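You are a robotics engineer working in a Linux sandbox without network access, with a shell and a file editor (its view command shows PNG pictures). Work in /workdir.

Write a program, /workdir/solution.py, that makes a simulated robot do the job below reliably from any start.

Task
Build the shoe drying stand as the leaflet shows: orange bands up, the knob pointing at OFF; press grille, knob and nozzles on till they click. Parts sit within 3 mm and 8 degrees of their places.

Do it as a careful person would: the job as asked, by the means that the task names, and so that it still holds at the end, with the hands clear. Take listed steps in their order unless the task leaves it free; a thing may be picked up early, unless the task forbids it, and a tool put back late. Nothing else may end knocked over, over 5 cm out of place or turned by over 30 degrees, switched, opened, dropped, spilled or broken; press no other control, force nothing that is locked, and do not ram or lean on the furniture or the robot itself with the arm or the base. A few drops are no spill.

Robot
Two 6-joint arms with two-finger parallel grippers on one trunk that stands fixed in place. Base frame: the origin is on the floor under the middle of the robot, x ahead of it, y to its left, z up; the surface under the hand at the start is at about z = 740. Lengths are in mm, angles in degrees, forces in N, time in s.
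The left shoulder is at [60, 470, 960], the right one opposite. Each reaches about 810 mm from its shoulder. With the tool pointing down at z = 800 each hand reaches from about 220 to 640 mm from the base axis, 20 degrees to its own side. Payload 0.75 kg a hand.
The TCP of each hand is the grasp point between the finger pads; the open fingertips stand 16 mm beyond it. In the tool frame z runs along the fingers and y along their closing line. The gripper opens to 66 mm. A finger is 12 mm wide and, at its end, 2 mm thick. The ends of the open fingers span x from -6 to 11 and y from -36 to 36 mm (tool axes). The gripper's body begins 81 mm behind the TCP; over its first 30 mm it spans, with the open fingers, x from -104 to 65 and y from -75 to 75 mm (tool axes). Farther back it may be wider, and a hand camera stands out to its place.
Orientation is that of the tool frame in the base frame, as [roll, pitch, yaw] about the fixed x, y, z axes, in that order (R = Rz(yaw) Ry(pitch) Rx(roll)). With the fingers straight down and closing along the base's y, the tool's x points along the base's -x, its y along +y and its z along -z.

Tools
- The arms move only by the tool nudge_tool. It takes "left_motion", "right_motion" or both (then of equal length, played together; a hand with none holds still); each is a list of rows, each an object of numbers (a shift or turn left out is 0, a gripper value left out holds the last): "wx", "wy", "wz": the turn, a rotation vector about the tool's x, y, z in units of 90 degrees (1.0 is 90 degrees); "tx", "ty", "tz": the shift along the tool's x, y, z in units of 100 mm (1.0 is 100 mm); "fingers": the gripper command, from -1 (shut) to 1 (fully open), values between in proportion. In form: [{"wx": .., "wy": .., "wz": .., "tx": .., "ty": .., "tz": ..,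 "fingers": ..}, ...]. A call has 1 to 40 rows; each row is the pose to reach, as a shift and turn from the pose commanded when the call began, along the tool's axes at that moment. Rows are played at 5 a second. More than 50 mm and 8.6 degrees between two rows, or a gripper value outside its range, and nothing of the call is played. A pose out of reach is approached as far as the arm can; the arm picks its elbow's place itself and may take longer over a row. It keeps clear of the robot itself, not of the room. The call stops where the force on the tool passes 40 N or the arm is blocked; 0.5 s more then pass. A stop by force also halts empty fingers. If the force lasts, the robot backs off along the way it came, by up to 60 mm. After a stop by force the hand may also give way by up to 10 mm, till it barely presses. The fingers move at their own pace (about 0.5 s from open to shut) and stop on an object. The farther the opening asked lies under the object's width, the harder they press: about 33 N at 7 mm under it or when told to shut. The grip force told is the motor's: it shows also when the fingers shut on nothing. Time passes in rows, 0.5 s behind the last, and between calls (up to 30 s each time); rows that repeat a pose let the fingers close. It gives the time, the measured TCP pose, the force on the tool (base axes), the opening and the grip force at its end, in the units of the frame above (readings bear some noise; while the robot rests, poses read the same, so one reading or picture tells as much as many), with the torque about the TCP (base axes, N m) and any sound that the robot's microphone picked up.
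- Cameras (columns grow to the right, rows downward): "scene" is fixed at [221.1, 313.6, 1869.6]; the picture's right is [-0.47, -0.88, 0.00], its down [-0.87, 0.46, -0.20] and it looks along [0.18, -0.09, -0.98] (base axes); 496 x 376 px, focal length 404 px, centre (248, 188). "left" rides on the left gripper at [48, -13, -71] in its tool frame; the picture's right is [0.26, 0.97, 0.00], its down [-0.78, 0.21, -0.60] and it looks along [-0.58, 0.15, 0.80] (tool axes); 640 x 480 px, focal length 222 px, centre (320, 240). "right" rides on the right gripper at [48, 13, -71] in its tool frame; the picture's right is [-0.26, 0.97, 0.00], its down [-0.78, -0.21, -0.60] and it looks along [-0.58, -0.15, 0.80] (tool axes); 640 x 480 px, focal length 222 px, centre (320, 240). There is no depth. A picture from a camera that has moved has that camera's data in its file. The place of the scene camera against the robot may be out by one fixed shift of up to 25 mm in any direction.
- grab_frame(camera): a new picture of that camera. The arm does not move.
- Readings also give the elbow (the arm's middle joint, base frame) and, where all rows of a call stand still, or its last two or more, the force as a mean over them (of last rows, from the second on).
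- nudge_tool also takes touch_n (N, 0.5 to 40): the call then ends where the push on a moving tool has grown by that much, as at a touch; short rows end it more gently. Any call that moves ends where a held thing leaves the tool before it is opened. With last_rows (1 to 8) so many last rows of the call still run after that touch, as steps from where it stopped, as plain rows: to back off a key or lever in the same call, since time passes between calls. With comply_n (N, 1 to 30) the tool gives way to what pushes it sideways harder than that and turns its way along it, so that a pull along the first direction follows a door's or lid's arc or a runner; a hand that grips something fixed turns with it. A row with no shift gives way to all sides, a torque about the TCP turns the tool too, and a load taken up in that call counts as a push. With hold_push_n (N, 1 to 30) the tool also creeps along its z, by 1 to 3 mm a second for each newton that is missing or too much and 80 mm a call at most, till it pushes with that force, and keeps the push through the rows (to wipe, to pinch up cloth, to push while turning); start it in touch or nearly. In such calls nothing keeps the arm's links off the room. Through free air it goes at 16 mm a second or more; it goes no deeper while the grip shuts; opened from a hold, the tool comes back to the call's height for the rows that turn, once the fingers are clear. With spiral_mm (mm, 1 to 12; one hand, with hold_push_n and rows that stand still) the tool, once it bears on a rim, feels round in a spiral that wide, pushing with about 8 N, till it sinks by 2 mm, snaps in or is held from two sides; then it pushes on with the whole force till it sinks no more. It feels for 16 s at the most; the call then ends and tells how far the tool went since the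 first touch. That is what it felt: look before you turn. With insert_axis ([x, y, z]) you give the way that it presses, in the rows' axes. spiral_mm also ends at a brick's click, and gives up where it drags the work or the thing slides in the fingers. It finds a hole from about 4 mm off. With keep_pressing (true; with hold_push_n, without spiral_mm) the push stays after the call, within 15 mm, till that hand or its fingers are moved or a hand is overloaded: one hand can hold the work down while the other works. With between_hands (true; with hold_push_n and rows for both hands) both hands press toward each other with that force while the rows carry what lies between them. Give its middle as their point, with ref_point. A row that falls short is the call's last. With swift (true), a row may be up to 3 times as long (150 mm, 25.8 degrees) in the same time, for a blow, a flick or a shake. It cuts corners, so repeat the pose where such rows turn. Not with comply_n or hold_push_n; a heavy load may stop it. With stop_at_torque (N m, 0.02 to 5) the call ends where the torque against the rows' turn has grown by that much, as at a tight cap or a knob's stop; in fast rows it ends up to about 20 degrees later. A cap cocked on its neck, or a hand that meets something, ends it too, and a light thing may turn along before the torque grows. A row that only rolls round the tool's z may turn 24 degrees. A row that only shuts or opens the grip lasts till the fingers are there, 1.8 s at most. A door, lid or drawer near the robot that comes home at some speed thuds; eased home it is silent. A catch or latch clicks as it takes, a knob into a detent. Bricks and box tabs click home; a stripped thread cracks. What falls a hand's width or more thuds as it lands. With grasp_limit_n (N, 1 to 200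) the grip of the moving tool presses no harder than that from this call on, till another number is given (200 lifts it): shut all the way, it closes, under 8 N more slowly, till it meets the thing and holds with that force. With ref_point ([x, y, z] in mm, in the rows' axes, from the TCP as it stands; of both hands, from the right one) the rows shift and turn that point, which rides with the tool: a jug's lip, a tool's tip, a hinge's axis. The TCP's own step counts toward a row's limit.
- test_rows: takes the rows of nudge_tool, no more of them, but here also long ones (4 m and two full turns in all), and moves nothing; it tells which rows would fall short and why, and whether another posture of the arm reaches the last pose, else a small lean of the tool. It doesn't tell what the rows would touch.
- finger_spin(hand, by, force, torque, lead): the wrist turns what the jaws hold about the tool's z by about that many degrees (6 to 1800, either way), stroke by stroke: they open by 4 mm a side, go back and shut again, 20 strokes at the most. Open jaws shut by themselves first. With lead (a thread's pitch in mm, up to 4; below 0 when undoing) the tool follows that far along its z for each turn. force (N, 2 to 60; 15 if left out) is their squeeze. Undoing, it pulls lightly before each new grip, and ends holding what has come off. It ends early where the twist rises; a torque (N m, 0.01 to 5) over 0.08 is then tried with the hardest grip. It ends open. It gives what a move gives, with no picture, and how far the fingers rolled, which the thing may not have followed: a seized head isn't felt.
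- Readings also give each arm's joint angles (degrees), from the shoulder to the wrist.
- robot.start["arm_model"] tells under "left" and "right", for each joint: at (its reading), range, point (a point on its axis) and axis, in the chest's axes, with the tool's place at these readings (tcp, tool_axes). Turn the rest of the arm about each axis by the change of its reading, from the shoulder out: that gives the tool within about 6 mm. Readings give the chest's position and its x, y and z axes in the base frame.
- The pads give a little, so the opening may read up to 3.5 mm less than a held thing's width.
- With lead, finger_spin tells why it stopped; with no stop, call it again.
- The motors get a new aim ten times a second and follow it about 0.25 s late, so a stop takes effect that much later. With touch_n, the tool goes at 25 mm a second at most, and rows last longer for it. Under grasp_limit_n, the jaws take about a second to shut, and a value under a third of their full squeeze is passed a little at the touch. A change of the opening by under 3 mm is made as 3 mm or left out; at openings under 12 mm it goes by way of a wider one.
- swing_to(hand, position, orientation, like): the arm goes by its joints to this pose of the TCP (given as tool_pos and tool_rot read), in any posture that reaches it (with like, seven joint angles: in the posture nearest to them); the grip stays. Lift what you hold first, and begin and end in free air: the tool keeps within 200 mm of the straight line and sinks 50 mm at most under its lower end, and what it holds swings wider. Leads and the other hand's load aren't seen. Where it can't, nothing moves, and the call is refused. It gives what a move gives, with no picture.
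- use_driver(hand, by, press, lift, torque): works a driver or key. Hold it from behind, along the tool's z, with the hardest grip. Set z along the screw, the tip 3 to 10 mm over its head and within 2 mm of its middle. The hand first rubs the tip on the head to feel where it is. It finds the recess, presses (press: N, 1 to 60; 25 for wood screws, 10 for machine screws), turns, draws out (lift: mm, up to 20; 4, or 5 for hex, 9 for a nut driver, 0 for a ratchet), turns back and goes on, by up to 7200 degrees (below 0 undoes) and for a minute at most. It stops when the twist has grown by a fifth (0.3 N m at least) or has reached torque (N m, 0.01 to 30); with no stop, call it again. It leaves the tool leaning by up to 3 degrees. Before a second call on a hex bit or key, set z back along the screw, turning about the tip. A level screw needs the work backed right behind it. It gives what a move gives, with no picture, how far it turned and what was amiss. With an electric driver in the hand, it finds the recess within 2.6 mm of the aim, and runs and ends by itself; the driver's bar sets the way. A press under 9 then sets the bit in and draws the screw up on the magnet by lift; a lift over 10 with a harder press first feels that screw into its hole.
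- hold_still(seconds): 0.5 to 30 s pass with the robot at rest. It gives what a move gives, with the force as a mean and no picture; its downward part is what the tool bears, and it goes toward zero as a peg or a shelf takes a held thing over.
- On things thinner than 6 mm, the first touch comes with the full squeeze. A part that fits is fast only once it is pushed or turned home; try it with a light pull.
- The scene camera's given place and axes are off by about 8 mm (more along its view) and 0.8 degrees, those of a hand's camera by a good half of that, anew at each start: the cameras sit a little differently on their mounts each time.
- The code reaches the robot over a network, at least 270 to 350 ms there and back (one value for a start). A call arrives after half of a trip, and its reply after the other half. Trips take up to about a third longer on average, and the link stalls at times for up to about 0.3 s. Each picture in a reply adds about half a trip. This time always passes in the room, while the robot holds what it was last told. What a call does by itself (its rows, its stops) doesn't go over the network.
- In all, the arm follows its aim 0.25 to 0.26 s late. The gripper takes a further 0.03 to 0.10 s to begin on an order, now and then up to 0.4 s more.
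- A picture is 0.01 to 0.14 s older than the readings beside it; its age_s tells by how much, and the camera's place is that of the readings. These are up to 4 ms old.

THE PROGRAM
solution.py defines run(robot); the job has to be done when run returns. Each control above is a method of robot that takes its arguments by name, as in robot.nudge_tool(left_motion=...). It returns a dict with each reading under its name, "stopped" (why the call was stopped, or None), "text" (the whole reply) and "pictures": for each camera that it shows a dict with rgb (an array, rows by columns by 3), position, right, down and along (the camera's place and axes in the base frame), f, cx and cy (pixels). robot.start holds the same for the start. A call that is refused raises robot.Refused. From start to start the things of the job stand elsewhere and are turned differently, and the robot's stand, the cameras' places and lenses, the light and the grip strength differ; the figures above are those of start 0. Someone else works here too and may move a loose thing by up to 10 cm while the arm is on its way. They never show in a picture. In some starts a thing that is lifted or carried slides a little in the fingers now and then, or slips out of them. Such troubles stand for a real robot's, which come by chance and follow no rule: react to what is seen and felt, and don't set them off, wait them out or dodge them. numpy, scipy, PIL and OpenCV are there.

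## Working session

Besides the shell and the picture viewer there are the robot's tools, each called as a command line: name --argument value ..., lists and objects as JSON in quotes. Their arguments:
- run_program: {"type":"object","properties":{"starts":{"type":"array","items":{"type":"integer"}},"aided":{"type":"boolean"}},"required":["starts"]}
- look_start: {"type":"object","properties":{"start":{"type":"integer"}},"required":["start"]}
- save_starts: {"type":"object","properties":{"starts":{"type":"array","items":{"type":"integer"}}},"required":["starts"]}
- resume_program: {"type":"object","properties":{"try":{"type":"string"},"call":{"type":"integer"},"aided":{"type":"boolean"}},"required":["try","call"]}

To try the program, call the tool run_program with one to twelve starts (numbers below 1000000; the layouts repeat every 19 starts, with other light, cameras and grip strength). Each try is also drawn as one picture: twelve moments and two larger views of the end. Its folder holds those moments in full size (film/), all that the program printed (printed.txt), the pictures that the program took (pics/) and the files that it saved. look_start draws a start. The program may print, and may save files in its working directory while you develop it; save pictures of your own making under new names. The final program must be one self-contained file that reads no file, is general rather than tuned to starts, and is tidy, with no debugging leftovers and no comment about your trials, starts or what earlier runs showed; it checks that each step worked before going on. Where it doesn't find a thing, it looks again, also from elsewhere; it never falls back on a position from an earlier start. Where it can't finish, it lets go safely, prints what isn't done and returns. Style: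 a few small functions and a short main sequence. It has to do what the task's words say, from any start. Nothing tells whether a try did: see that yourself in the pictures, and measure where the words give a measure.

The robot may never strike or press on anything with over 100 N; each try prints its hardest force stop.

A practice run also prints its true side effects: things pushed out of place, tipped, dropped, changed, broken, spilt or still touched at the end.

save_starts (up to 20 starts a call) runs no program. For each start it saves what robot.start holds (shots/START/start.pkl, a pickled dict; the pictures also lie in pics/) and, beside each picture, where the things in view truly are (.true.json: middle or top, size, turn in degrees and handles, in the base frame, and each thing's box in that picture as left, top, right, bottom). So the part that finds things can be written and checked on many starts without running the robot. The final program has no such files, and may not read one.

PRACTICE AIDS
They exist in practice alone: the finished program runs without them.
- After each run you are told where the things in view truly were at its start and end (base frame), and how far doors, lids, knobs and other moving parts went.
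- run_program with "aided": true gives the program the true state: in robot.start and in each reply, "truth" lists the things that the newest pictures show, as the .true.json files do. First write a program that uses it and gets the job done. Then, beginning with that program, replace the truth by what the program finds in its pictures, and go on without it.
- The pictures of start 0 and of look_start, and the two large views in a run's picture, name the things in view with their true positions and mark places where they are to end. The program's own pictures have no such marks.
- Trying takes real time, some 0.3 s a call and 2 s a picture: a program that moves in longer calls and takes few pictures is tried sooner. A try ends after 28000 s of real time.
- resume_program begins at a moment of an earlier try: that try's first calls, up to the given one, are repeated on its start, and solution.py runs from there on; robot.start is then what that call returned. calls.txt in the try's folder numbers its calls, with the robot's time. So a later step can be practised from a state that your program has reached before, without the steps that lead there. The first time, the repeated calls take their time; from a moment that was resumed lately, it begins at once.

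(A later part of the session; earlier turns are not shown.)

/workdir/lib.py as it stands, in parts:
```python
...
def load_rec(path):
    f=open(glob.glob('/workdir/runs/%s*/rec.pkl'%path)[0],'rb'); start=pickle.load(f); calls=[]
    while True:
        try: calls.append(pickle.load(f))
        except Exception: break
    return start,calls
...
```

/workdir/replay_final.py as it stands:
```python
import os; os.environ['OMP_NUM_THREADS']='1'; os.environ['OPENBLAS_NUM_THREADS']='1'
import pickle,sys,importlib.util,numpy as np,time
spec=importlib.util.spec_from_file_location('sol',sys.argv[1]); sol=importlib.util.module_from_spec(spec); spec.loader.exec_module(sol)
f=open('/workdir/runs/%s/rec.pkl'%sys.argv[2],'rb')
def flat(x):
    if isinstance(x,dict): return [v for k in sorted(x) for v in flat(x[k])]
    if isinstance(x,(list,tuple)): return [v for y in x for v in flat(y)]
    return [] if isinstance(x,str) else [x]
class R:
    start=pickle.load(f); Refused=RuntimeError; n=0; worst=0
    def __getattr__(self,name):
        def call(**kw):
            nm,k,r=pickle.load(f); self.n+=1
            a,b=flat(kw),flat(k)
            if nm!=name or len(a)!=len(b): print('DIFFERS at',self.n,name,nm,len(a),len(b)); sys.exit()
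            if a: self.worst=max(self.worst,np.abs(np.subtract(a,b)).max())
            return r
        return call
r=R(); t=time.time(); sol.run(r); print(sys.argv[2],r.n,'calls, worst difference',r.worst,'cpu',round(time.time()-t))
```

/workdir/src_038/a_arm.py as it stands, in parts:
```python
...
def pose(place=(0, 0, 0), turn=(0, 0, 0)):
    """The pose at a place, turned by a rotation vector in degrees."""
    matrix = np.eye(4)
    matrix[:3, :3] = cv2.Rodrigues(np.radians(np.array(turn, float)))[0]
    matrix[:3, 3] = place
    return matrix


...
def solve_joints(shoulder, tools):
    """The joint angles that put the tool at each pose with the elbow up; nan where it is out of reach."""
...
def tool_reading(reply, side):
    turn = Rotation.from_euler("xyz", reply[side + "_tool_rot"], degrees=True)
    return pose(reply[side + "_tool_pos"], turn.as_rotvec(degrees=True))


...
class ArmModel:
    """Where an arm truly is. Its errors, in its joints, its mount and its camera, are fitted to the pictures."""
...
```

View /tmp/k.png

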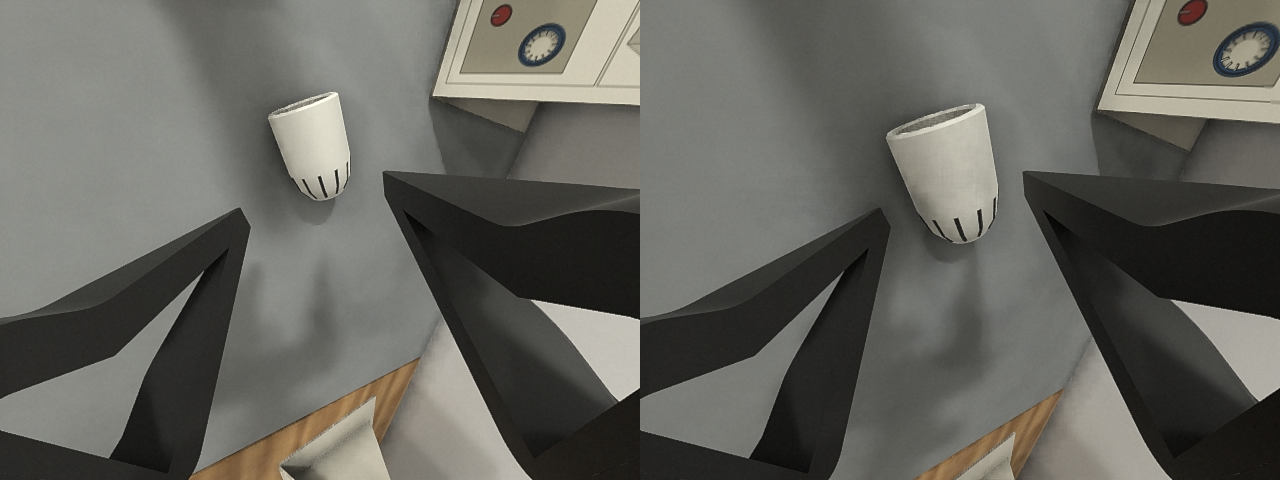

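View /workdir/runs/038_start126/film.png

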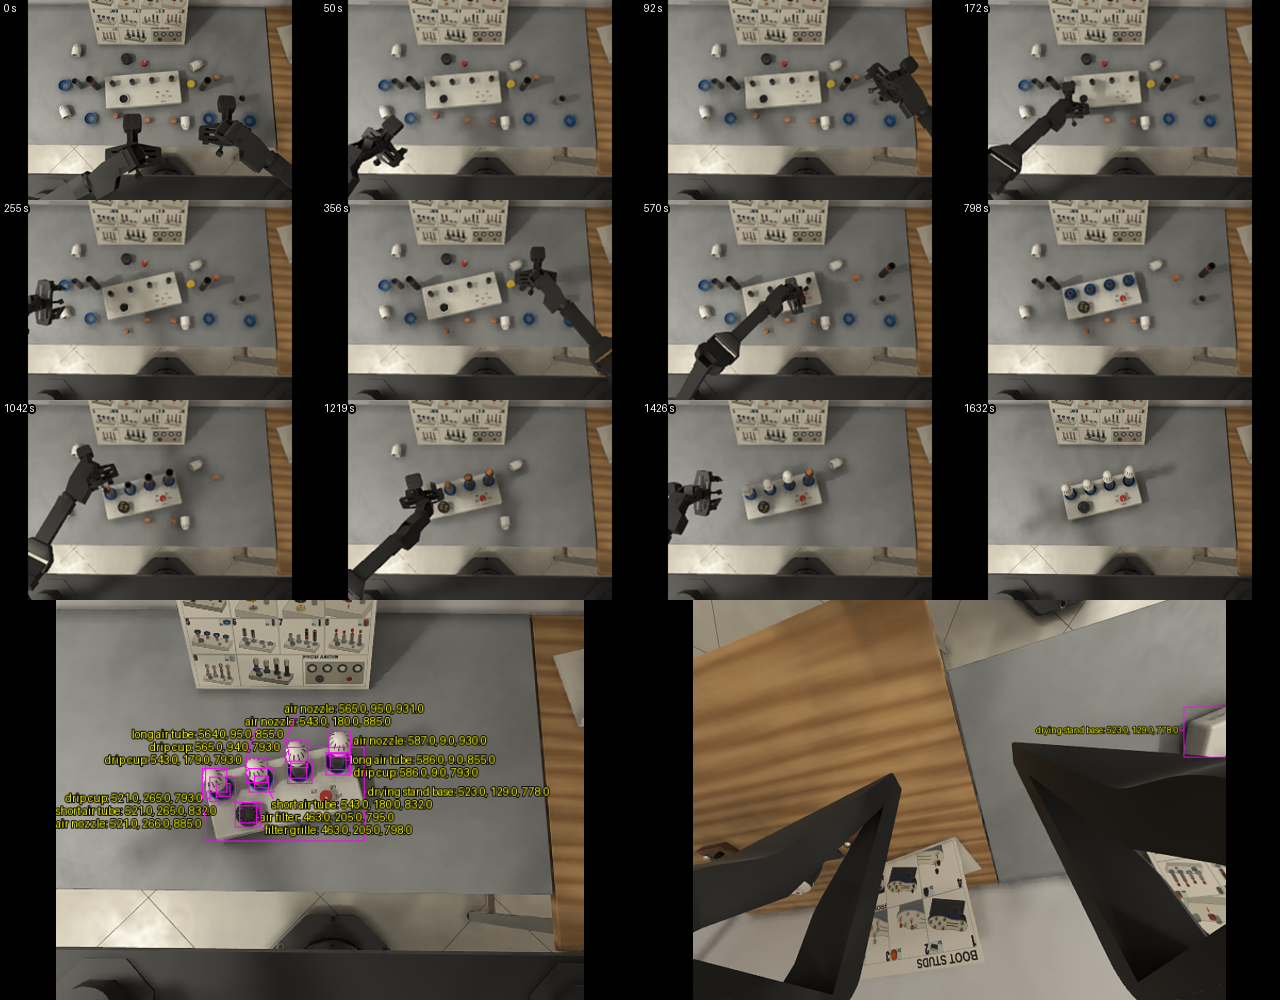

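```bash
cd /workdir && grep -n "def strain" -A16 src/e_reach.py; grep -n "def joints_for" -B1 -A8 src/a_arm.py; cat > t97.py <<'E'
from lib import *
start,calls=load_rec('038_start126')
M=ArmModel(start,'right'); print(M.ranges)
cmd=None
for n,(nm,kw,r) in enumerate(calls,1):
    if nm=='swing_to' and kw['hand']=='right': cmd=pose(kw['position'],Rotation.from_euler('xyz',kw['orientation'],degrees=True).as_rotvec(degrees=True))
    if nm=='nudge_tool' and 'right_motion' in kw:
        w=kw['right_motion'][-1]; cmd=cmd@pose([100*w.get(k,0) for k in('tx','ty','tz')],[90*w.get(k,0) for k in('wx','wy','wz')])
        if 526<=n<=535 or 586<=n<=591: print(n,'cmd',solve_joints(M.shoulder,cmd),'is',solve_joints(M.shoulder,tool_reading(r,'right')),r['right_tool_pos'][2])
E
python t97.py; grep -h closed runs/03[0-48]_*/log.txt | sed 's/.*closed \[//; s/\].*//' | python -c "
import sys,numpy as np
a=np.array([[float(x) for x in l.split()] for l in sys.stdin]); n=np.linalg.norm(a,axis=1); print(len(a),np.percentile(n,[50,90,99,100]),np.sort(n)[-8:].round(1))"
```

```text
52:def strain(joints):
53-    """A cost of postures that grows toward the joints' limits and singular points, and is infinite there."""
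54-    heading, lift, elbow, roll, bend, twist = np.moveaxis(joints, -1, 0)
55-    margins = np.array([(elbow - 24) / 35, (160 - elbow) / 25, (lift + 60) / 25, (69.8 - lift) / 14,
56-                        (110 - abs(heading)) / 20, (130 - abs(roll)) / 60, (bend - 7) / 30, (122 - bend) / 15,
57-                        (168 - abs(twist)) / 40])
58-    return np.where((margins > 0).all(0), 3 * (np.maximum(1 - margins, 0) ** 2).sum(0), np.inf)
59-
60-
61-def raised(model, tool, height):
62-    """The tool lifted to the height, and drawn toward the shoulder as far as the reach asks for."""
63-    inward = (model.shoulder[:3, 3] - tool[:3, 3]) * (1, 1, 0)
64-    lift = UP * max(0, height - tool[2, 3])
65-    tools = np.array([shifted(tool, lift + inward * share) for share in np.arange(0, 0.5, 0.02)])
66-    return tools[np.isfinite(strain(model.joints_for(tools))).argmax()]
67-
68-
159-
160:    def joints_for(self, tools):
161-        """The joint readings at which the tool truly has these poses."""
162-        return solve_joints(self.mount, tools) - self.error[:6]
163-
164-    def frames_at(self, reading):
165-        return self.frames(solve_joints(self.shoulder, reading @ inverse(self.bracket)))
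166-
167-    def camera(self, reading):
168-        return self.frames_at(reading)[-1] @ self.lens
[[-174.8 -103.8    2.2 -174.8 -104.8 -174.8]
 [ 174.8   69.8  177.8  174.8  125.8  174.8]]
526 cmd [31.25 42.85 34.45 -4.35 67.09 73.37] is [31.2  45.25 34.57 -4.25 67.06 72.9 ] 1014.5
527 cmd [29.31 51.83 55.2  -1.02 40.46 90.66] is [29.32 52.19 55.58 -0.78 40.54 90.66] 834.7
529 cmd [28.85 61.95 41.85  0.74 43.2  87.83] is [28.95 62.43 42.86  1.02 43.02 87.74] 796.3
531 cmd [28.9  69.49 30.76  0.22 46.71 88.31] is [28.86 69.33 32.63  0.45 45.83 88.43] 778.2
532 cmd [29.22 69.8  29.76  0.22 47.41 88.31] is [29.11 69.18 31.38  0.14 46.93 88.44] 786.8
533 cmd [28.84 69.8  30.72  1.01 46.64 88.31] is [29.03 69.31 31.95  0.87 46.15 88.41] 782.7
534 cmd [28.79 69.8  29.68  0.18 47.4  88.31] is [29.03 69.14 31.66  0.02 46.58 88.48] 785.9
535 cmd [28.79 69.8  29.68  0.18 47.4  88.31] is [28.89 69.2  31.31  0.35 46.88 88.25] 787.1
586 cmd [ 32.79  47.77  68.58 -18.6   23.04 -65.27] is [ 32.59  48.07  68.86 -18.32  23.13 -65.58] 830.1
588 cmd [ 32.22  57.57  55.11 -18.49  26.57 -64.27] is [ 32.29  58.08  56.   -18.16  26.52 -64.41] 794.7
590 cmd [ 32.53  64.47  44.8  -19.23  30.4  -62.87] is [ 32.29  64.81  46.1  -18.92  29.92 -63.5 ] 776.2
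591 cmd [ 32.53  64.47  44.8  -19.23  30.4  -62.87] is [ 32.29  65.18  45.22 -18.89  30.57 -63.23] 776.5
1572 [ 1.13335777  1.63899958  3.53502101 11.8181386 ] [ 5.   5.2  5.2  5.5  5.5  5.7  7.9 11.8]
```

```bash
cd /workdir && python mkfinal.py && cp solution.py final_v2.py && diff final_v1.py final_v2.py | head -150; python replay_final.py solution.py 038_start117
```

```text
1687 lines; note 0 open 0 ; over 120: 0 longest 120
58a59,62
> def turned_by(first, second):
>     return np.linalg.norm(turn_of(inverse(first) @ second))
> 
> 
224a229,231
> RIB = block((13.7, 14, -1.2, 1.2, 3), (13.2, 13.5, -1.2, 1.2, 18)), "not red"  # the pointer runs on down the flank
> STRIPE = Kind("pointer", [POINTER, RIB], [KNOB.corners])
> STRIPE_LINE = np.array([(r, 0, 18.7) for r in range(3, 13)] + [(14 - 0.03 * z, 0, z) for z in np.arange(4, 17, 1.5)])
281c288
<         return self.kind is NOZZLE or self.pose[2, 3] > TABLE + 35
---
>         return self.kind is NOZZLE or (self.kind is not STRIPE and self.pose[2, 3] > TABLE + 35)
485a493,500
> def pale_stripe(view, knob, turn):
>     """How much paler than on both sides of it the knob looks where its pointer would run after this turn."""
>     lines = carry(knob.pose @ spin(turn), STRIPE_LINE[:, None] + [(0, -2.6, 0), (0, 0, 0), (0, 2.6, 0)])
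>     colours = sample(view.rgb, view.project(lines)[0])
>     paleness = colours[..., 1:].mean(2) / (colours[..., 0] + 5)
>     return (paleness[:, 1] - paleness[:, ::2].max(1)) @ ~knob.hides(lines[:, 1], view.eye)
> 
> 
487,490c502,506
<     """Turns the knob to where its pointer runs, which is also seen in front of a finger."""
<     pointer, views = Thing(KNOB, knob.pose), [copy(view) for view in views]
<     pointer.patches = [POINTER]
<     pointer.put(knob.pose, (0, 0, 20, 1, 1, 0), knob.pose)
---
>     """Turns the knob to where its pointer runs, however far round that is; it is also seen in front of a finger."""
>     score, turn = max((np.mean([pale_stripe(view, knob, turn) for view in views]), turn) for turn in range(0, 360, 3))
>     guess, views = knob.pose @ spin(turn * (score > 1.2)), [copy(view) for view in views]
>     stripe = Thing(STRIPE, guess)
>     stripe.put(guess, (0, 0, 20, 1, 1, 0), guess)
493,494c509,510
<     fit(views, [pointer], (3, 2, 2))
<     knob.pose = knob.pose @ spin(pointer.error[2])
---
>     fit(views, [stripe], (3, 2, 2))
>     knob.pose = guess @ spin(stripe.error[2])
922c938
<         lengths = [max(math.dist(a[:3, 3], b[:3, 3]) / 32, np.linalg.norm(turn_of(inverse(a) @ b)) / 6.5) / speed + 1e-6
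---
>         lengths = [max(math.dist(a[:3, 3], b[:3, 3]) / 32, turned_by(a, b) / 6.5) / speed + 1e-6
1178c1194
<         """How far a part is from sitting home: aside and up in mm, and turned in degrees."""
---
>         """How far a part is from sitting home: aside and up in mm, and tilted in degrees."""
1181c1197,1201
<         return math.hypot(x, y), z, np.linalg.norm(turn_of(local)) if part.kind is KNOB else angle(local[:3, 2], UP)
---
>         return math.hypot(x, y), z, angle(local[:3, 2], UP)
> 
>     def way_to_off(self, knob, seat):
>         """The turn about the upright that makes the knob point at OFF."""
>         return turn_of(self.seat_pose(seat) @ inverse(knob.pose))[2]
1188,1189c1208,1209
<         aside, up, turn = self.off_seat(part, seat)
<         return aside < 5 and up < seat.mouth - seat.home - 3 and turn < 15
---
>         aside, up, tilt = self.off_seat(part, seat)
>         return aside < 5 and up < seat.mouth - seat.home - 3 and tilt < 15
1359c1379
<             view, turns = arm.look(), kind is KNOB or abs(part.pose[2, 2]) < 0.9
---
>             view, before, turns = arm.look(), part.pose, kind is KNOB or abs(part.pose[2, 2]) < 0.9
1364a1385,1386
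>             if turned_by(before, part.pose) > 20:
>                 raise Trouble(f"the {kind.name} stands turned")
1394c1416
<         axis = arm.grip[:3, 2]
---
>         grip = arm.grip
1397c1419
<         return view if angle(axis, arm.grip[:3, 2]) < 6 else None
---
>         return view if turned_by(grip, arm.grip) < 6 else None
1520c1542
<             miss = turn_of(self.table.seat_pose(seat) @ inverse(arm.held.pose))[2]
---
>             miss = self.table.way_to_off(arm.held, seat)
1595,1596c1617,1618
<         aside, up, turn = self.table.off_seat(part, seat)
<         if seat.kind is KNOB and turn > min(3 + 2 * self.presses, 8):
---
>         aside, up, tilt = self.table.off_seat(part, seat)
>         if seat.kind is KNOB and abs(self.table.way_to_off(part, seat)) > min(2.5 + 1.5 * self.presses, 7):
1599,1600c1621,1622
<             return aside < 6 and up < 11 and turn < 10
<         return aside < 3.5 and up < 2.8 and turn < 7 and self.presses > 3 * (seat.kind in SNUG)
---
>             return aside < 6 and up < 11 and tilt < 10
>         return aside < 3.5 and up < 2.8 and tilt < 7 and self.presses > 3 * (seat.kind in SNUG)
The stand is built.
038_start117 464 calls, worst difference 0 cpu 86
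```

run_program --starts '[132,133,134,135,136,137,138,139,140,141,142,143]'

```text
start 132: the program ran to its end; ended at 1125 s after 448 calls; force stops 0; side effects: none; picture: runs/039_start132/film.png
truly, at the start (base frame, mm): drying stand base middle [547.0, 79.0, 778.0], turned -92.0 degrees; drip cup middle [325.0, 571.0, 747.0], turned -37.0 degrees; short air tube middle [653.0, -149.0, 782.0], turned -5.0 degrees; cedar insert middle [301.0, 336.0, 755.0], turned -78.0 degrees; drip cup middle [391.0, 190.0, 747.0], turned 132.0 degrees; short air tube middle [559.0, 510.0, 782.0], turned -20.0 degrees; cedar insert middle [482.0, 280.0, 755.0], turned 179.0 degrees; drip cup middle [367.0, 413.0, 747.0], turned -36.0 degrees; long air tube middle [337.0, -137.0, 805.0], turned -43.0 degrees; cedar insert middle [569.0, -126.0, 755.0], turned 83.0 degrees; drip cup middle [431.0, -241.0, 747.0], turned 3.0 degrees; long air tube middle [635.0, 408.0, 805.0], turned 128.0 degrees; cedar insert middle [337.0, -323.0, 755.0], turned 115.0 degrees; air filter middle [308.0, 24.0, 749.0], turned 3.0 degrees; air nozzle middle [535.0, 651.0, 761.0], turned -25.0 degrees; air nozzle middle [545.0, 337.0, 761.0], turned -95.0 degrees
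truly, at the end (base frame, mm): drying stand base middle [547.0, 79.0, 778.0], turned -92.0 degrees; drip cup middle [584.0, 210.0, 793.0], turned 172.0 degrees; short air tube middle [580.0, 122.0, 832.0], turned -71.0 degrees; drip cup middle [576.0, 34.0, 793.0], turned 74.0 degrees; short air tube middle [584.0, 210.0, 832.0], turned 50.0 degrees; drip cup middle [580.0, 122.0, 793.0], turned -148.0 degrees; long air tube middle [573.0, -54.0, 855.0], turned -4.0 degrees; cedar insert middle [576.0, 35.0, 919.0], turned 163.0 degrees; drip cup middle [573.0, -55.0, 793.0], turned 161.0 degrees; long air tube middle [577.0, 34.0, 855.0], turned 158.0 degrees; air filter middle [509.0, 169.0, 795.0], turned 152.0 degrees; air nozzle middle [583.0, 210.0, 886.0], turned 89.0 degrees; air nozzle middle [580.0, 122.0, 886.0], turned -162.0 degrees; air nozzle middle [577.0, 34.0, 931.0], turned -166.0 degrees; air nozzle middle [574.0, -54.0, 931.0], turned 168.0 degrees; filter grille middle [510.0, 168.0, 798.0], turned 54.0 degrees
The stand is built.

start 133: the program ran to its end; ended at 1024 s after 415 calls; force stops 0; side effects: none; picture: runs/039_start133/film.png
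truly, at the start (base frame, mm): drying stand base middle [464.0, 270.0, 778.0], turned -91.0 degrees; drip cup middle [362.0, 513.0, 747.0], turned -163.0 degrees; short air tube middle [328.0, 55.0, 782.0], turned -122.0 degrees; cedar insert middle [317.0, 586.0, 755.0], turned -146.0 degrees; drip cup middle [264.0, -45.0, 747.0], turned 151.0 degrees; short air tube middle [461.0, 715.0, 782.0], turned -129.0 degrees; cedar insert middle [578.0, 652.0, 755.0], turned -171.0 degrees; drip cup middle [267.0, 683.0, 747.0], turned -121.0 degrees; long air tube middle [427.0, -91.0, 805.0], turned 32.0 degrees; cedar insert middle [331.0, 346.0, 755.0], turned 2.0 degrees; drip cup middle [274.0, -132.0, 747.0], turned 106.0 degrees; long air tube middle [297.0, 418.0, 805.0], turned -107.0 degrees; cedar insert middle [608.0, -75.0, 755.0], turned 172.0 degrees; air filter middle [600.0, 79.0, 749.0], turned -178.0 degrees; air nozzle middle [342.0, 739.0, 761.0], turned 91.0 degrees; air nozzle middle [481.0, 612.0, 761.0], turned 152.0 degrees
truly, at the end (base frame, mm): drying stand base middle [464.0, 270.0, 778.0], turned -91.0 degrees; drip cup middle [498.0, 314.0, 793.0], turned 97.0 degrees; short air tube middle [497.0, 313.0, 832.0], turned -141.0 degrees; drip cup middle [495.0, 226.0, 793.0], turned 149.0 degrees; short air tube middle [499.0, 402.0, 832.0], turned 53.0 degrees; drip cup middle [499.0, 402.0, 793.0], turned 127.0 degrees; long air tube middle [494.0, 138.0, 855.0], turned 125.0 degrees; drip cup middle [494.0, 138.0, 793.0], turned -113.0 degrees; long air tube middle [495.0, 226.0, 855.0], turned -166.0 degrees; cedar insert middle [494.0, 138.0, 919.0], turned 41.0 degrees; air filter middle [427.0, 359.0, 795.0], turned 140.0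 degrees; air nozzle middle [499.0, 402.0, 885.0], turned 88.0 degrees; air nozzle middle [497.0, 314.0, 885.0], turned -162.0 degrees; air nozzle middle [495.0, 226.0, 931.0], turned 68.0 degrees; air nozzle middle [494.0, 138.0, 931.0], turned -99.0 degrees; filter grille middle [426.0, 359.0, 798.0], turned 63.0 degrees
The stand is built.

start 134: the program ran to its end; ended at 1265 s after 498 calls; force stops 0; side effects: none; picture: runs/039_start134/film.png
truly, at the start (base frame, mm): drying stand base middle [525.0, 140.0, 778.0], turned -89.0 degrees; drip cup middle [334.0, 626.0, 747.0], turned -149.0 degrees; short air tube middle [674.0, 64.0, 782.0], turned 48.0 degrees; cedar insert middle [406.0, 352.0, 755.0], turned 61.0 degrees; drip cup middle [559.0, -155.0, 747.0], turned -91.0 degrees; short air tube middle [550.0, 355.0, 782.0], turned 125.0 degrees; cedar insert middle [407.0, 106.0, 755.0], turned -161.0 degrees; drip cup middle [327.0, 236.0, 747.0], turned -109.0 degrees; long air tube middle [294.0, -112.0, 805.0], turned 98.0 degrees; cedar insert middle [336.0, 3.0, 755.0], turned -63.0 degrees; drip cup middle [327.0, -185.0, 747.0], turned 28.0 degrees; long air tube middle [552.0, 443.0, 805.0], turned -166.0 degrees; cedar insert middle [497.0, -237.0, 755.0], turned 123.0 degrees; air filter middle [300.0, 79.0, 749.0], turned 102.0 degrees; air nozzle middle [468.0, 421.0, 761.0], turned -148.0 degrees; air nozzle middle [536.0, 516.0, 761.0], turned -131.0 degrees
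truly, at the end (base frame, mm): drying stand base middle [525.0, 140.0, 778.0], turned -89.0 degrees; drip cup middle [554.0, 272.0, 793.0], turned -115.0 degrees; short air tube middle [555.0, 184.0, 832.0], turned 143.0 degrees; drip cup middle [557.0, 97.0, 793.0], turned -61.0 degrees; short air tube middle [553.0, 273.0, 832.0], turned -170.0 degrees; drip cup middle [555.0, 185.0, 793.0], turned -59.0 degrees; long air tube middle [560.0, 8.0, 855.0], turned 179.0 degrees; cedar insert middle [557.0, 97.0, 919.0], turned -19.0 degrees; drip cup middle [559.0, 8.0, 793.0], turned -58.0 degrees; long air tube middle [558.0, 97.0, 855.0], turned -149.0 degrees; air filter middle [484.0, 227.0, 795.0], turned 157.0 degrees; air nozzle middle [555.0, 185.0, 886.0], turned -157.0 degrees; air nozzle middle [553.0, 272.0, 885.0], turned 82.0 degrees; air nozzle middle [560.0, 9.0, 931.0], turned -159.0 degrees; air nozzle middle [558.0, 97.0, 931.0], turned -150.0 degrees; filter grille middle [483.0, 227.0, 798.0], turned -153.0 degrees
Trying again: the grille is not where it was.
The stand is built.

start 135: the program ran to its end; ended at 1132 s after 460 calls; force stops 0; side effects: none; picture: runs/039_start135/film.png
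truly, at the start (base frame, mm): drying stand base middle [498.0, 207.0, 778.0], turned -95.0 degrees; drip cup middle [290.0, 429.0, 747.0], turned -145.0 degrees; short air tube middle [330.0, 226.0, 782.0], turned -132.0 degrees; cedar insert middle [599.0, 628.0, 755.0], turned 20.0 degrees; drip cup middle [474.0, -54.0, 747.0], turned 113.0 degrees; short air tube middle [667.0, 330.0, 782.0], turned -36.0 degrees; cedar insert middle [512.0, 504.0, 755.0], turned -153.0 degrees; drip cup middle [311.0, 554.0, 747.0], turned -164.0 degrees; long air tube middle [313.0, 26.0, 805.0], turned 5.0 degrees; cedar insert middle [560.0, -205.0, 755.0], turned 152.0 degrees; drip cup middle [356.0, -38.0, 747.0], turned 172.0 degrees; long air tube middle [443.0, 746.0, 805.0], turned -84.0 degrees; cedar insert middle [348.0, -245.0, 755.0], turned 79.0 degrees; air filter middle [470.0, 440.0, 749.0], turned 111.0 degrees; air nozzle middle [377.0, 470.0, 761.0], turned -87.0 degrees; air nozzle middle [317.0, 652.0, 761.0], turned -66.0 degrees
truly, at the end (base frame, mm): drying stand base middle [498.0, 207.0, 778.0], turned -95.0 degrees; drip cup middle [534.0, 247.0, 793.0], turned 130.0 degrees; short air tube middle [534.0, 247.0, 832.0], turned 97.0 degrees; drip cup middle [518.0, 73.0, 793.0], turned 168.0 degrees; short air tube middle [543.0, 335.0, 832.0], turned 69.0 degrees; drip cup middle [542.0, 335.0, 793.0], turned 170.0 degrees; long air tube middle [518.0, 72.0, 855.0], turned -71.0 degrees; drip cup middle [526.0, 160.0, 793.0], turned -173.0 degrees; long air tube middle [526.0, 160.0, 855.0], turned 91.0 degrees; cedar insert middle [519.0, 72.0, 919.0], turned 119.0 degrees; air nozzle middle [535.0, 248.0, 886.0], turned -165.0 degrees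; air nozzle middle [543.0, 335.0, 886.0], turned 105.0 degrees; air nozzle middle [526.0, 160.0, 930.0], turned -169.0 degrees; air nozzle middle [518.0, 72.0, 931.0], turned -97.0 degrees; filter grille middle [467.0, 298.0, 798.0], turned -144.0 degrees; timer knob middle [450.0, 123.0, 796.0], turned -94.0 degrees
The stand is built.

start 136: the program ran to its end; ended at 1083 s after 454 calls; force stops 0; side effects: none; picture: runs/039_start136/film.png
truly, at the start (base frame, mm): drying stand base middle [563.0, 275.0, 778.0], turned -90.0 degrees; drip cup middle [327.0, 554.0, 747.0], turned 0.0 degrees; short air tube middle [704.0, 162.0, 782.0], turned 125.0 degrees; cedar insert middle [698.0, 477.0, 755.0], turned 73.0 degrees; drip cup middle [555.0, -112.0, 747.0], turned -119.0 degrees; short air tube middle [681.0, 286.0, 782.0], turned -42.0 degrees; cedar insert middle [400.0, 521.0, 755.0], turned -106.0 degrees; drip cup middle [479.0, 540.0, 747.0], turned -140.0 degrees; long air tube middle [497.0, -6.0, 805.0], turned -10.0 degrees; cedar insert middle [392.0, -198.0, 755.0], turned -120.0 degrees; drip cup middle [376.0, -23.0, 747.0], turned 178.0 degrees; long air tube middle [566.0, 543.0, 805.0], turned 11.0 degrees; cedar insert middle [350.0, 143.0, 755.0], turned -136.0 degrees; air filter middle [444.0, 107.0, 749.0], turned -73.0 degrees; air nozzle middle [368.0, 724.0, 761.0], turned 27.0 degrees; air nozzle middle [546.0, 731.0, 761.0], turned 98.0 degrees
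truly, at the end (base frame, mm): drying stand base middle [563.0, 275.0, 778.0], turned -90.0 degrees; drip cup middle [595.0, 407.0, 793.0], turned 110.0 degrees; short air tube middle [595.0, 319.0, 832.0], turned 176.0 degrees; drip cup middle [594.0, 143.0, 793.0], turned -30.0 degrees; short air tube middle [595.0, 407.0, 832.0], turned -120.0 degrees; drip cup middle [594.0, 319.0, 793.0], turned 6.0 degrees; long air tube middle [594.0, 143.0, 855.0], turned 6.0 degrees; drip cup middle [595.0, 231.0, 793.0], turned -151.0 degrees; long air tube middle [595.0, 231.0, 855.0], turned -151.0 degrees; air filter middle [524.0, 363.0, 795.0], turned -112.0 degrees; air nozzle middle [595.0, 319.0, 886.0], turned -160.0 degrees; air nozzle middle [595.0, 407.0, 885.0], turned 101.0 degrees; air nozzle middle [595.0, 231.0, 931.0], turned -152.0 degrees; air nozzle middle [595.0, 143.0, 930.0], turned -135.0 degrees; filter grille middle [523.0, 363.0, 798.0], turned -137.0 degrees; timer knob middle [522.0, 187.0, 796.0], turned -90.0 degrees
The stand is built.

start 137: the program ran to its end; ended at 1140 s after 471 calls; force stops 0; side effects: none; picture: runs/039_start137/film.png
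truly, at the start (base frame, mm): drying stand base middle [582.0, 221.0, 778.0], turned 74.0 degrees; drip cup middle [410.0, 322.0, 747.0], turned 13.0 degrees; short air tube middle [496.0, -79.0, 782.0], turned -39.0 degrees; cedar insert middle [581.0, 570.0, 755.0], turned 108.0 degrees; drip cup middle [321.0, -31.0, 747.0], turned -97.0 degrees; short air tube middle [306.0, 558.0, 782.0], turned 167.0 degrees; cedar insert middle [383.0, 510.0, 755.0], turned 72.0 degrees; drip cup middle [448.0, 674.0, 747.0], turned -97.0 degrees; long air tube middle [552.0, -184.0, 805.0], turned -28.0 degrees; cedar insert middle [563.0, -33.0, 755.0], turned 178.0 degrees; drip cup middle [413.0, -213.0, 747.0], turned -172.0 degrees; long air tube middle [654.0, 471.0, 805.0], turned 74.0 degrees; cedar insert middle [409.0, -9.0, 755.0], turned -38.0 degrees; air filter middle [389.0, 47.0, 749.0], turned -167.0 degrees; air nozzle middle [654.0, 573.0, 761.0], turned -139.0 degrees; air nozzle middle [354.0, 747.0, 761.0], turned -178.0 degrees
truly, at the end (base frame, mm): drying stand base middle [581.0, 221.0, 778.0], turned 74.0 degrees; drip cup middle [563.0, 272.0, 793.0], turned -100.0 degrees; short air tube middle [515.0, 103.0, 832.0], turned -87.0 degrees; drip cup middle [539.0, 188.0, 793.0], turned -73.0 degrees; short air tube middle [538.0, 187.0, 832.0], turned -154.0 degrees; drip cup middle [586.0, 357.0, 793.0], turned -33.0 degrees; long air tube middle [563.0, 272.0, 855.0], turned -127.0 degrees; drip cup middle [514.0, 103.0, 793.0], turned 28.0 degrees; long air tube middle [586.0, 357.0, 855.0], turned 6.0 degrees; air nozzle middle [563.0, 273.0, 930.0], turned -135.0 degrees; air nozzle middle [586.0, 356.0, 931.0], turned 84.0 degrees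; air nozzle middle [538.0, 188.0, 885.0], turned -160.0 degrees; air nozzle middle [515.0, 103.0, 886.0], turned -104.0 degrees; filter grille middle [596.0, 126.0, 798.0], turned 59.0 degrees; timer knob middle [644.0, 295.0, 796.0], turned 72.0 degrees
The stand is built.

start 138: the program ran to its end; ended at 1198 s after 485 calls; force stops 0; side effects: none; picture: runs/039_start138/film.png
truly, at the start (base frame, mm): drying stand base middle [447.0, 240.0, 778.0], turned 87.0 degrees; drip cup middle [541.0, 509.0, 747.0], turned -165.0 degrees; short air tube middle [597.0, -45.0, 782.0], turned 57.0 degrees; cedar insert middle [564.0, 313.0, 755.0], turned 123.0 degrees; drip cup middle [320.0, -51.0, 747.0], turned -145.0 degrees; short air tube middle [566.0, 259.0, 782.0], turned -131.0 degrees; cedar insert middle [292.0, 454.0, 755.0], turned 26.0 degrees; drip cup middle [449.0, 733.0, 747.0], turned -129.0 degrees; long air tube middle [569.0, -214.0, 805.0], turned -10.0 degrees; cedar insert middle [278.0, 31.0, 755.0], turned 78.0 degrees; drip cup middle [316.0, -167.0, 747.0], turned 177.0 degrees; long air tube middle [322.0, 307.0, 805.0], turned -103.0 degrees; cedar insert middle [354.0, -249.0, 755.0], turned -32.0 degrees; air filter middle [342.0, 29.0, 749.0], turned -77.0 degrees; air nozzle middle [489.0, 645.0, 761.0], turned 159.0 degrees; air nozzle middle [420.0, 498.0, 761.0], turned -59.0 degrees
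truly, at the end (base frame, mm): drying stand base middle [446.0, 240.0, 778.0], turned 87.0 degrees; drip cup middle [416.0, 286.0, 793.0], turned 54.0 degrees; short air tube middle [409.0, 110.0, 832.0], turned 107.0 degrees; drip cup middle [412.0, 197.0, 793.0], turned 83.0 degrees; short air tube middle [413.0, 197.0, 832.0], turned 106.0 degrees; drip cup middle [421.0, 373.0, 793.0], turned 143.0 degrees; long air tube middle [416.0, 286.0, 855.0], turned -157.0 degrees; drip cup middle [408.0, 109.0, 793.0], turned -25.0 degrees; long air tube middle [420.0, 374.0, 855.0], turned -82.0 degrees; air filter middle [482.0, 151.0, 795.0], turned -92.0 degrees; air nozzle middle [420.0, 374.0, 930.0], turned 60.0 degrees; air nozzle middle [416.0, 286.0, 930.0], turned -112.0 degrees; air nozzle middle [413.0, 197.0, 885.0], turned -146.0 degrees; air nozzle middle [409.0, 110.0, 886.0], turned -94.0 degrees; filter grille middle [483.0, 151.0, 798.0], turned 12.0 degrees; timer knob middle [490.0, 326.0, 796.0], turned 88.0 degrees
Trying again: the nozzle is held badly.
Trying again: the nozzle is held badly.
The stand is built.

start 139: the program ran to its end; ended at 1426 s after 557 calls; force stops 0; side effects: none; picture: runs/039_start139/film.png
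truly, at the start (base frame, mm): drying stand base middle [484.0, 319.0, 778.0], turned -88.0 degrees; drip cup middle [338.0, 707.0, 747.0], turned -114.0 degrees; short air tube middle [624.0, -15.0, 782.0], turned 80.0 degrees; cedar insert middle [339.0, 826.0, 755.0], turned 20.0 degrees; drip cup middle [328.0, 53.0, 747.0], turned 126.0 degrees; short air tube middle [712.0, 519.0, 782.0], turned -66.0 degrees; cedar insert middle [525.0, 755.0, 755.0], turned -99.0 degrees; drip cup middle [300.0, 611.0, 747.0], turned 54.0 degrees; long air tube middle [302.0, 181.0, 805.0], turned -49.0 degrees; cedar insert middle [308.0, 284.0, 755.0], turned 79.0 degrees; drip cup middle [331.0, -118.0, 747.0], turned -42.0 degrees; long air tube middle [793.0, 564.0, 805.0], turned -170.0 degrees; cedar insert middle [647.0, 123.0, 755.0], turned 153.0 degrees; air filter middle [620.0, 328.0, 749.0], turned -151.0 degrees; air nozzle middle [544.0, 546.0, 761.0], turned 111.0 degrees; air nozzle middle [514.0, 651.0, 761.0], turned -137.0 degrees
truly, at the end (base frame, mm): drying stand base middle [484.0, 319.0, 778.0], turned -88.0 degrees; drip cup middle [512.0, 452.0, 793.0], turned -93.0 degrees; short air tube middle [514.0, 364.0, 832.0], turned -154.0 degrees; drip cup middle [516.0, 276.0, 793.0], turned -63.0 degrees; short air tube middle [513.0, 452.0, 832.0], turned 178.0 degrees; drip cup middle [515.0, 364.0, 793.0], turned 107.0 degrees; long air tube middle [519.0, 188.0, 855.0], turned 25.0 degrees; drip cup middle [520.0, 188.0, 793.0], turned -89.0 degrees; long air tube middle [517.0, 276.0, 855.0], turned -148.0 degrees; air nozzle middle [514.0, 363.0, 886.0], turned 91.0 degrees; air nozzle middle [513.0, 452.0, 885.0], turned 92.0 degrees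; air nozzle middle [520.0, 188.0, 931.0], turned -166.0 degrees; air nozzle middle [517.0, 276.0, 930.0], turned 59.0 degrees; filter grille middle [441.0, 406.0, 798.0], turned 70.0 degrees; timer knob middle [446.0, 230.0, 796.0], turned -90.0 degrees; stud block middle [545.0, -655.0, 750.0], turned -90.0 degrees
Trying again: the left arm was stopped: stopped in row 6 (left hand): the held thing left the tool; the commanded pose is now the measured one.
Trying again: the cedar insert is not where it was.
The stand is built.

start 140: the program ran to its end; ended at 1248 s after 513 calls; force stops 0; side effects: none; picture: runs/039_start140/film.png
truly, at the start (base frame, mm): drying stand base middle [501.0, 234.0, 778.0], turned -93.0 degrees; drip cup middle [471.0, 689.0, 747.0], turned -45.0 degrees; short air tube middle [595.0, -7.0, 782.0], turned 154.0 degrees; cedar insert middle [370.0, 637.0, 755.0], turned 67.0 degrees; drip cup middle [398.0, -61.0, 747.0], turned -149.0 degrees; short air tube middle [663.0, 477.0, 782.0], turned 40.0 degrees; cedar insert middle [323.0, 280.0, 755.0], turned -43.0 degrees; drip cup middle [590.0, 479.0, 747.0], turned -5.0 degrees; long air tube middle [572.0, -150.0, 805.0], turned -96.0 degrees; cedar insert middle [639.0, -69.0, 755.0], turned 149.0 degrees; drip cup middle [385.0, -201.0, 747.0], turned -113.0 degrees; long air tube middle [479.0, 484.0, 805.0], turned 170.0 degrees; cedar insert middle [572.0, -229.0, 755.0], turned 12.0 degrees; air filter middle [415.0, 457.0, 749.0], turned 77.0 degrees; air nozzle middle [625.0, 377.0, 761.0], turned -93.0 degrees; air nozzle middle [570.0, 679.0, 761.0], turned -162.0 degrees
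truly, at the end (base frame, mm): drying stand base middle [501.0, 234.0, 778.0], turned -93.0 degrees; drip cup middle [539.0, 364.0, 793.0], turned 171.0 degrees; short air tube middle [535.0, 276.0, 832.0], turned -106.0 degrees; drip cup middle [531.0, 188.0, 793.0], turned -43.0 degrees; short air tube middle [540.0, 364.0, 832.0], turned 144.0 degrees; drip cup middle [534.0, 277.0, 793.0], turned -96.0 degrees; long air tube middle [526.0, 100.0, 855.0], turned -31.0 degrees; drip cup middle [526.0, 101.0, 793.0], turned -146.0 degrees; long air tube middle [531.0, 188.0, 855.0], turned -93.0 degrees; cedar insert middle [525.0, 101.0, 919.0], turned 153.0 degrees; air filter middle [466.0, 324.0, 795.0], turned -46.0 degrees; air nozzle middle [535.0, 276.0, 886.0], turned -171.0 degrees; air nozzle middle [540.0, 364.0, 885.0], turned 90.0 degrees; air nozzle middle [531.0, 189.0, 930.0], turned -155.0 degrees; air nozzle middle [526.0, 101.0, 931.0], turned -112.0 degrees; filter grille middle [465.0, 324.0, 798.0], turned 18.0 degrees
Trying again: the cedar insert is not where it was.
The stand is built.

start 141: the program ran to its end; ended at 1481 s after 576 calls; force stops 0; side effects: none; picture: runs/039_start141/film.png
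truly, at the start (base frame, mm): drying stand base middle [577.0, 181.0, 778.0], turned -80.0 degrees; drip cup middle [362.0, 587.0, 747.0], turned 119.0 degrees; short air tube middle [298.0, 32.0, 782.0], turned 105.0 degrees; cedar insert middle [489.0, 489.0, 755.0], turned 75.0 degrees; drip cup middle [604.0, -82.0, 747.0], turned -62.0 degrees; short air tube middle [540.0, 464.0, 782.0], turned -10.0 degrees; cedar insert middle [363.0, 54.0, 755.0], turned -125.0 degrees; drip cup middle [327.0, 477.0, 747.0], turned 49.0 degrees; long air tube middle [418.0, -254.0, 805.0], turned -65.0 degrees; cedar insert middle [427.0, 77.0, 755.0], turned 130.0 degrees; drip cup middle [487.0, -166.0, 747.0], turned 169.0 degrees; long air tube middle [410.0, 282.0, 805.0], turned -5.0 degrees; cedar insert middle [309.0, 93.0, 755.0], turned 142.0 degrees; air filter middle [439.0, -88.0, 749.0], turned -97.0 degrees; air nozzle middle [569.0, 533.0, 761.0], turned 25.0 degrees; air nozzle middle [396.0, 385.0, 761.0], turned -17.0 degrees
truly, at the end (base frame, mm): drying stand base middle [575.0, 181.0, 778.0], turned -80.0 degrees; drip cup middle [585.0, 317.0, 793.0], turned -149.0 degrees; short air tube middle [599.0, 230.0, 832.0], turned -139.0 degrees; drip cup middle [615.0, 143.0, 793.0], turned 12.0 degrees; short air tube middle [585.0, 317.0, 832.0], turned 133.0 degrees; drip cup middle [599.0, 230.0, 793.0], turned 126.0 degrees; long air tube middle [629.0, 57.0, 855.0], turned -76.0 degrees; drip cup middle [630.0, 57.0, 793.0], turned 98.0 degrees; long air tube middle [615.0, 143.0, 855.0], turned -60.0 degrees; air nozzle middle [585.0, 317.0, 885.0], turned 91.0 degrees; air nozzle middle [599.0, 230.0, 886.0], turned -152.0 degrees;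 air nozzle middle [615.0, 143.0, 931.0], turned 106.0 degrees; air nozzle middle [630.0, 57.0, 931.0], turned -173.0 degrees; filter grille middle [521.0, 261.0, 798.0], turned 51.0 degrees; timer knob middle [551.0, 88.0, 796.0], turned -77.0 degrees
Trying again: the filter is not where it was.
The stand is built.

start 142: the program ran to its end; ended at 1199 s after 497 calls; force stops 0; side effects: none; picture: runs/039_start142/film.png
truly, at the start (base frame, mm): drying stand base middle [513.0, 225.0, 778.0], turned -90.0 degrees; drip cup middle [500.0, 709.0, 747.0], turned -68.0 degrees; short air tube middle [369.0, 69.0, 782.0], turned -6.0 degrees; cedar insert middle [359.0, 549.0, 755.0], turned 108.0 degrees; drip cup middle [438.0, -112.0, 747.0], turned -145.0 degrees; short air tube middle [554.0, 462.0, 782.0], turned 93.0 degrees; cedar insert middle [286.0, 355.0, 755.0], turned 143.0 degrees; drip cup middle [391.0, 460.0, 747.0], turned -128.0 degrees; long air tube middle [440.0, -221.0, 805.0], turned -41.0 degrees; cedar insert middle [380.0, 271.0, 755.0], turned -74.0 degrees; drip cup middle [620.0, -81.0, 747.0], turned 6.0 degrees; long air tube middle [670.0, 592.0, 805.0], turned -74.0 degrees; cedar insert middle [605.0, -208.0, 755.0], turned -54.0 degrees; air filter middle [303.0, 267.0, 749.0], turned -93.0 degrees; air nozzle middle [424.0, 575.0, 761.0], turned -108.0 degrees; air nozzle middle [642.0, 247.0, 761.0], turned -71.0 degrees
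truly, at the end (base frame, mm): drying stand base middle [513.0, 225.0, 778.0], turned -90.0 degrees; drip cup middle [545.0, 357.0, 793.0], turned 38.0 degrees; short air tube middle [544.0, 269.0, 832.0], turned 116.0 degrees; drip cup middle [545.0, 93.0, 793.0], turned 113.0 degrees; short air tube middle [545.0, 357.0, 832.0], turned 96.0 degrees; drip cup middle [545.0, 269.0, 793.0], turned -116.0 degrees; long air tube middle [545.0, 93.0, 855.0], turned -52.0 degrees; drip cup middle [545.0, 181.0, 793.0], turned 85.0 degrees; long air tube middle [545.0, 181.0, 855.0], turned -155.0 degrees; air nozzle middle [545.0, 269.0, 886.0], turned -160.0 degrees; air nozzle middle [545.0, 357.0, 885.0], turned 92.0 degrees; air nozzle middle [545.0, 181.0, 930.0], turned 88.0 degrees; air nozzle middle [545.0, 93.0, 931.0], turned -172.0 degrees; filter grille middle [473.0, 313.0, 798.0], turned -99.0 degrees; timer knob middle [473.0, 137.0, 796.0], turned -89.0 degrees
The stand is built.

start 143: the program ran to its end; ended at 1303 s after 513 calls; force stops 0; side effects: none; picture: runs/039_start143/film.png
truly, at the start (base frame, mm): drying stand base middle [552.0, 261.0, 778.0], turned 85.0 degrees; drip cup middle [360.0, 671.0, 747.0], turned 147.0 degrees; short air tube middle [668.0, -33.0, 782.0], turned -154.0 degrees; cedar insert middle [692.0, 463.0, 755.0], turned -17.0 degrees; drip cup middle [401.0, 97.0, 747.0], turned 79.0 degrees; short air tube middle [683.0, 183.0, 782.0], turned 66.0 degrees; cedar insert middle [606.0, 492.0, 755.0], turned -20.0 degrees; drip cup middle [485.0, 605.0, 747.0], turned 70.0 degrees; long air tube middle [413.0, -101.0, 805.0], turned -53.0 degrees; cedar insert middle [671.0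, 120.0, 755.0], turned 7.0 degrees; drip cup middle [415.0, -15.0, 747.0], turned 121.0 degrees; long air tube middle [597.0, 658.0, 805.0], turned 10.0 degrees; cedar insert middle [312.0, -140.0, 755.0], turned 81.0 degrees; air filter middle [343.0, 232.0, 749.0], turned 89.0 degrees; air nozzle middle [692.0, 279.0, 761.0], turned -129.0 degrees; air nozzle middle [574.0, 559.0, 761.0], turned 119.0 degrees
truly, at the end (base frame, mm): drying stand base middle [550.0, 263.0, 778.0], turned 85.0 degrees; drip cup middle [530.0, 397.0, 793.0], turned -27.0 degrees; short air tube middle [506.0, 134.0, 832.0], turned 167.0 degrees; drip cup middle [513.0, 222.0, 793.0], turned 34.0 degrees; short air tube middle [513.0, 222.0, 832.0], turned -36.0 degrees; drip cup middle [522.0, 310.0, 793.0], turned 10.0 degrees; long air tube middle [522.0, 309.0, 855.0], turned -120.0 degrees; drip cup middle [505.0, 135.0, 793.0], turned -154.0 degrees; long air tube middle [530.0, 397.0, 855.0], turned 142.0 degrees; air filter middle [581.0, 172.0, 795.0], turned -42.0 degrees; air nozzle middle [522.0, 309.0, 930.0], turned -149.0 degrees; air nozzle middle [530.0, 396.0, 931.0], turned 84.0 degrees; air nozzle middle [506.0, 134.0, 885.0], turned -144.0 degrees; air nozzle middle [513.0, 222.0, 885.0], turned -175.0 degrees; filter grille middle [581.0, 171.0, 798.0], turned -116.0 degrees; timer knob middle [598.0, 346.0, 796.0], turned 84.0 degrees
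Trying again: the drip cup is not where it was.
The stand is built.
```

save_starts --starts '[132,133,134,135,136,137,138,139,140,141,142,143]'

```text
shots/132: start.pkl, pics/000_scene.true.json, pics/000_right.true.json, pics/000_left.true.json
shots/133: start.pkl, pics/000_scene.true.json, pics/000_right.true.json, pics/000_left.true.json
shots/134: start.pkl, pics/000_scene.true.json, pics/000_right.true.json, pics/000_left.true.json
shots/135: start.pkl, pics/000_scene.true.json, pics/000_right.true.json, pics/000_left.true.json
shots/136: start.pkl, pics/000_scene.true.json, pics/000_right.true.json, pics/000_left.true.json
shots/137: start.pkl, pics/000_scene.true.json, pics/000_right.true.json, pics/000_left.true.json
shots/138: start.pkl, pics/000_scene.true.json, pics/000_right.true.json, pics/000_left.true.json
shots/139: start.pkl, pics/000_scene.true.json, pics/000_right.true.json, pics/000_left.true.json
shots/140: start.pkl, pics/000_scene.true.json, pics/000_right.true.json, pics/000_left.true.json
shots/141: start.pkl, pics/000_scene.true.json, pics/000_right.true.json, pics/000_left.true.json
shots/142: start.pkl, pics/000_scene.true.json, pics/000_right.true.json, pics/000_left.true.json
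shots/143: start.pkl, pics/000_scene.true.json, pics/000_right.true.json, pics/000_left.true.json
```

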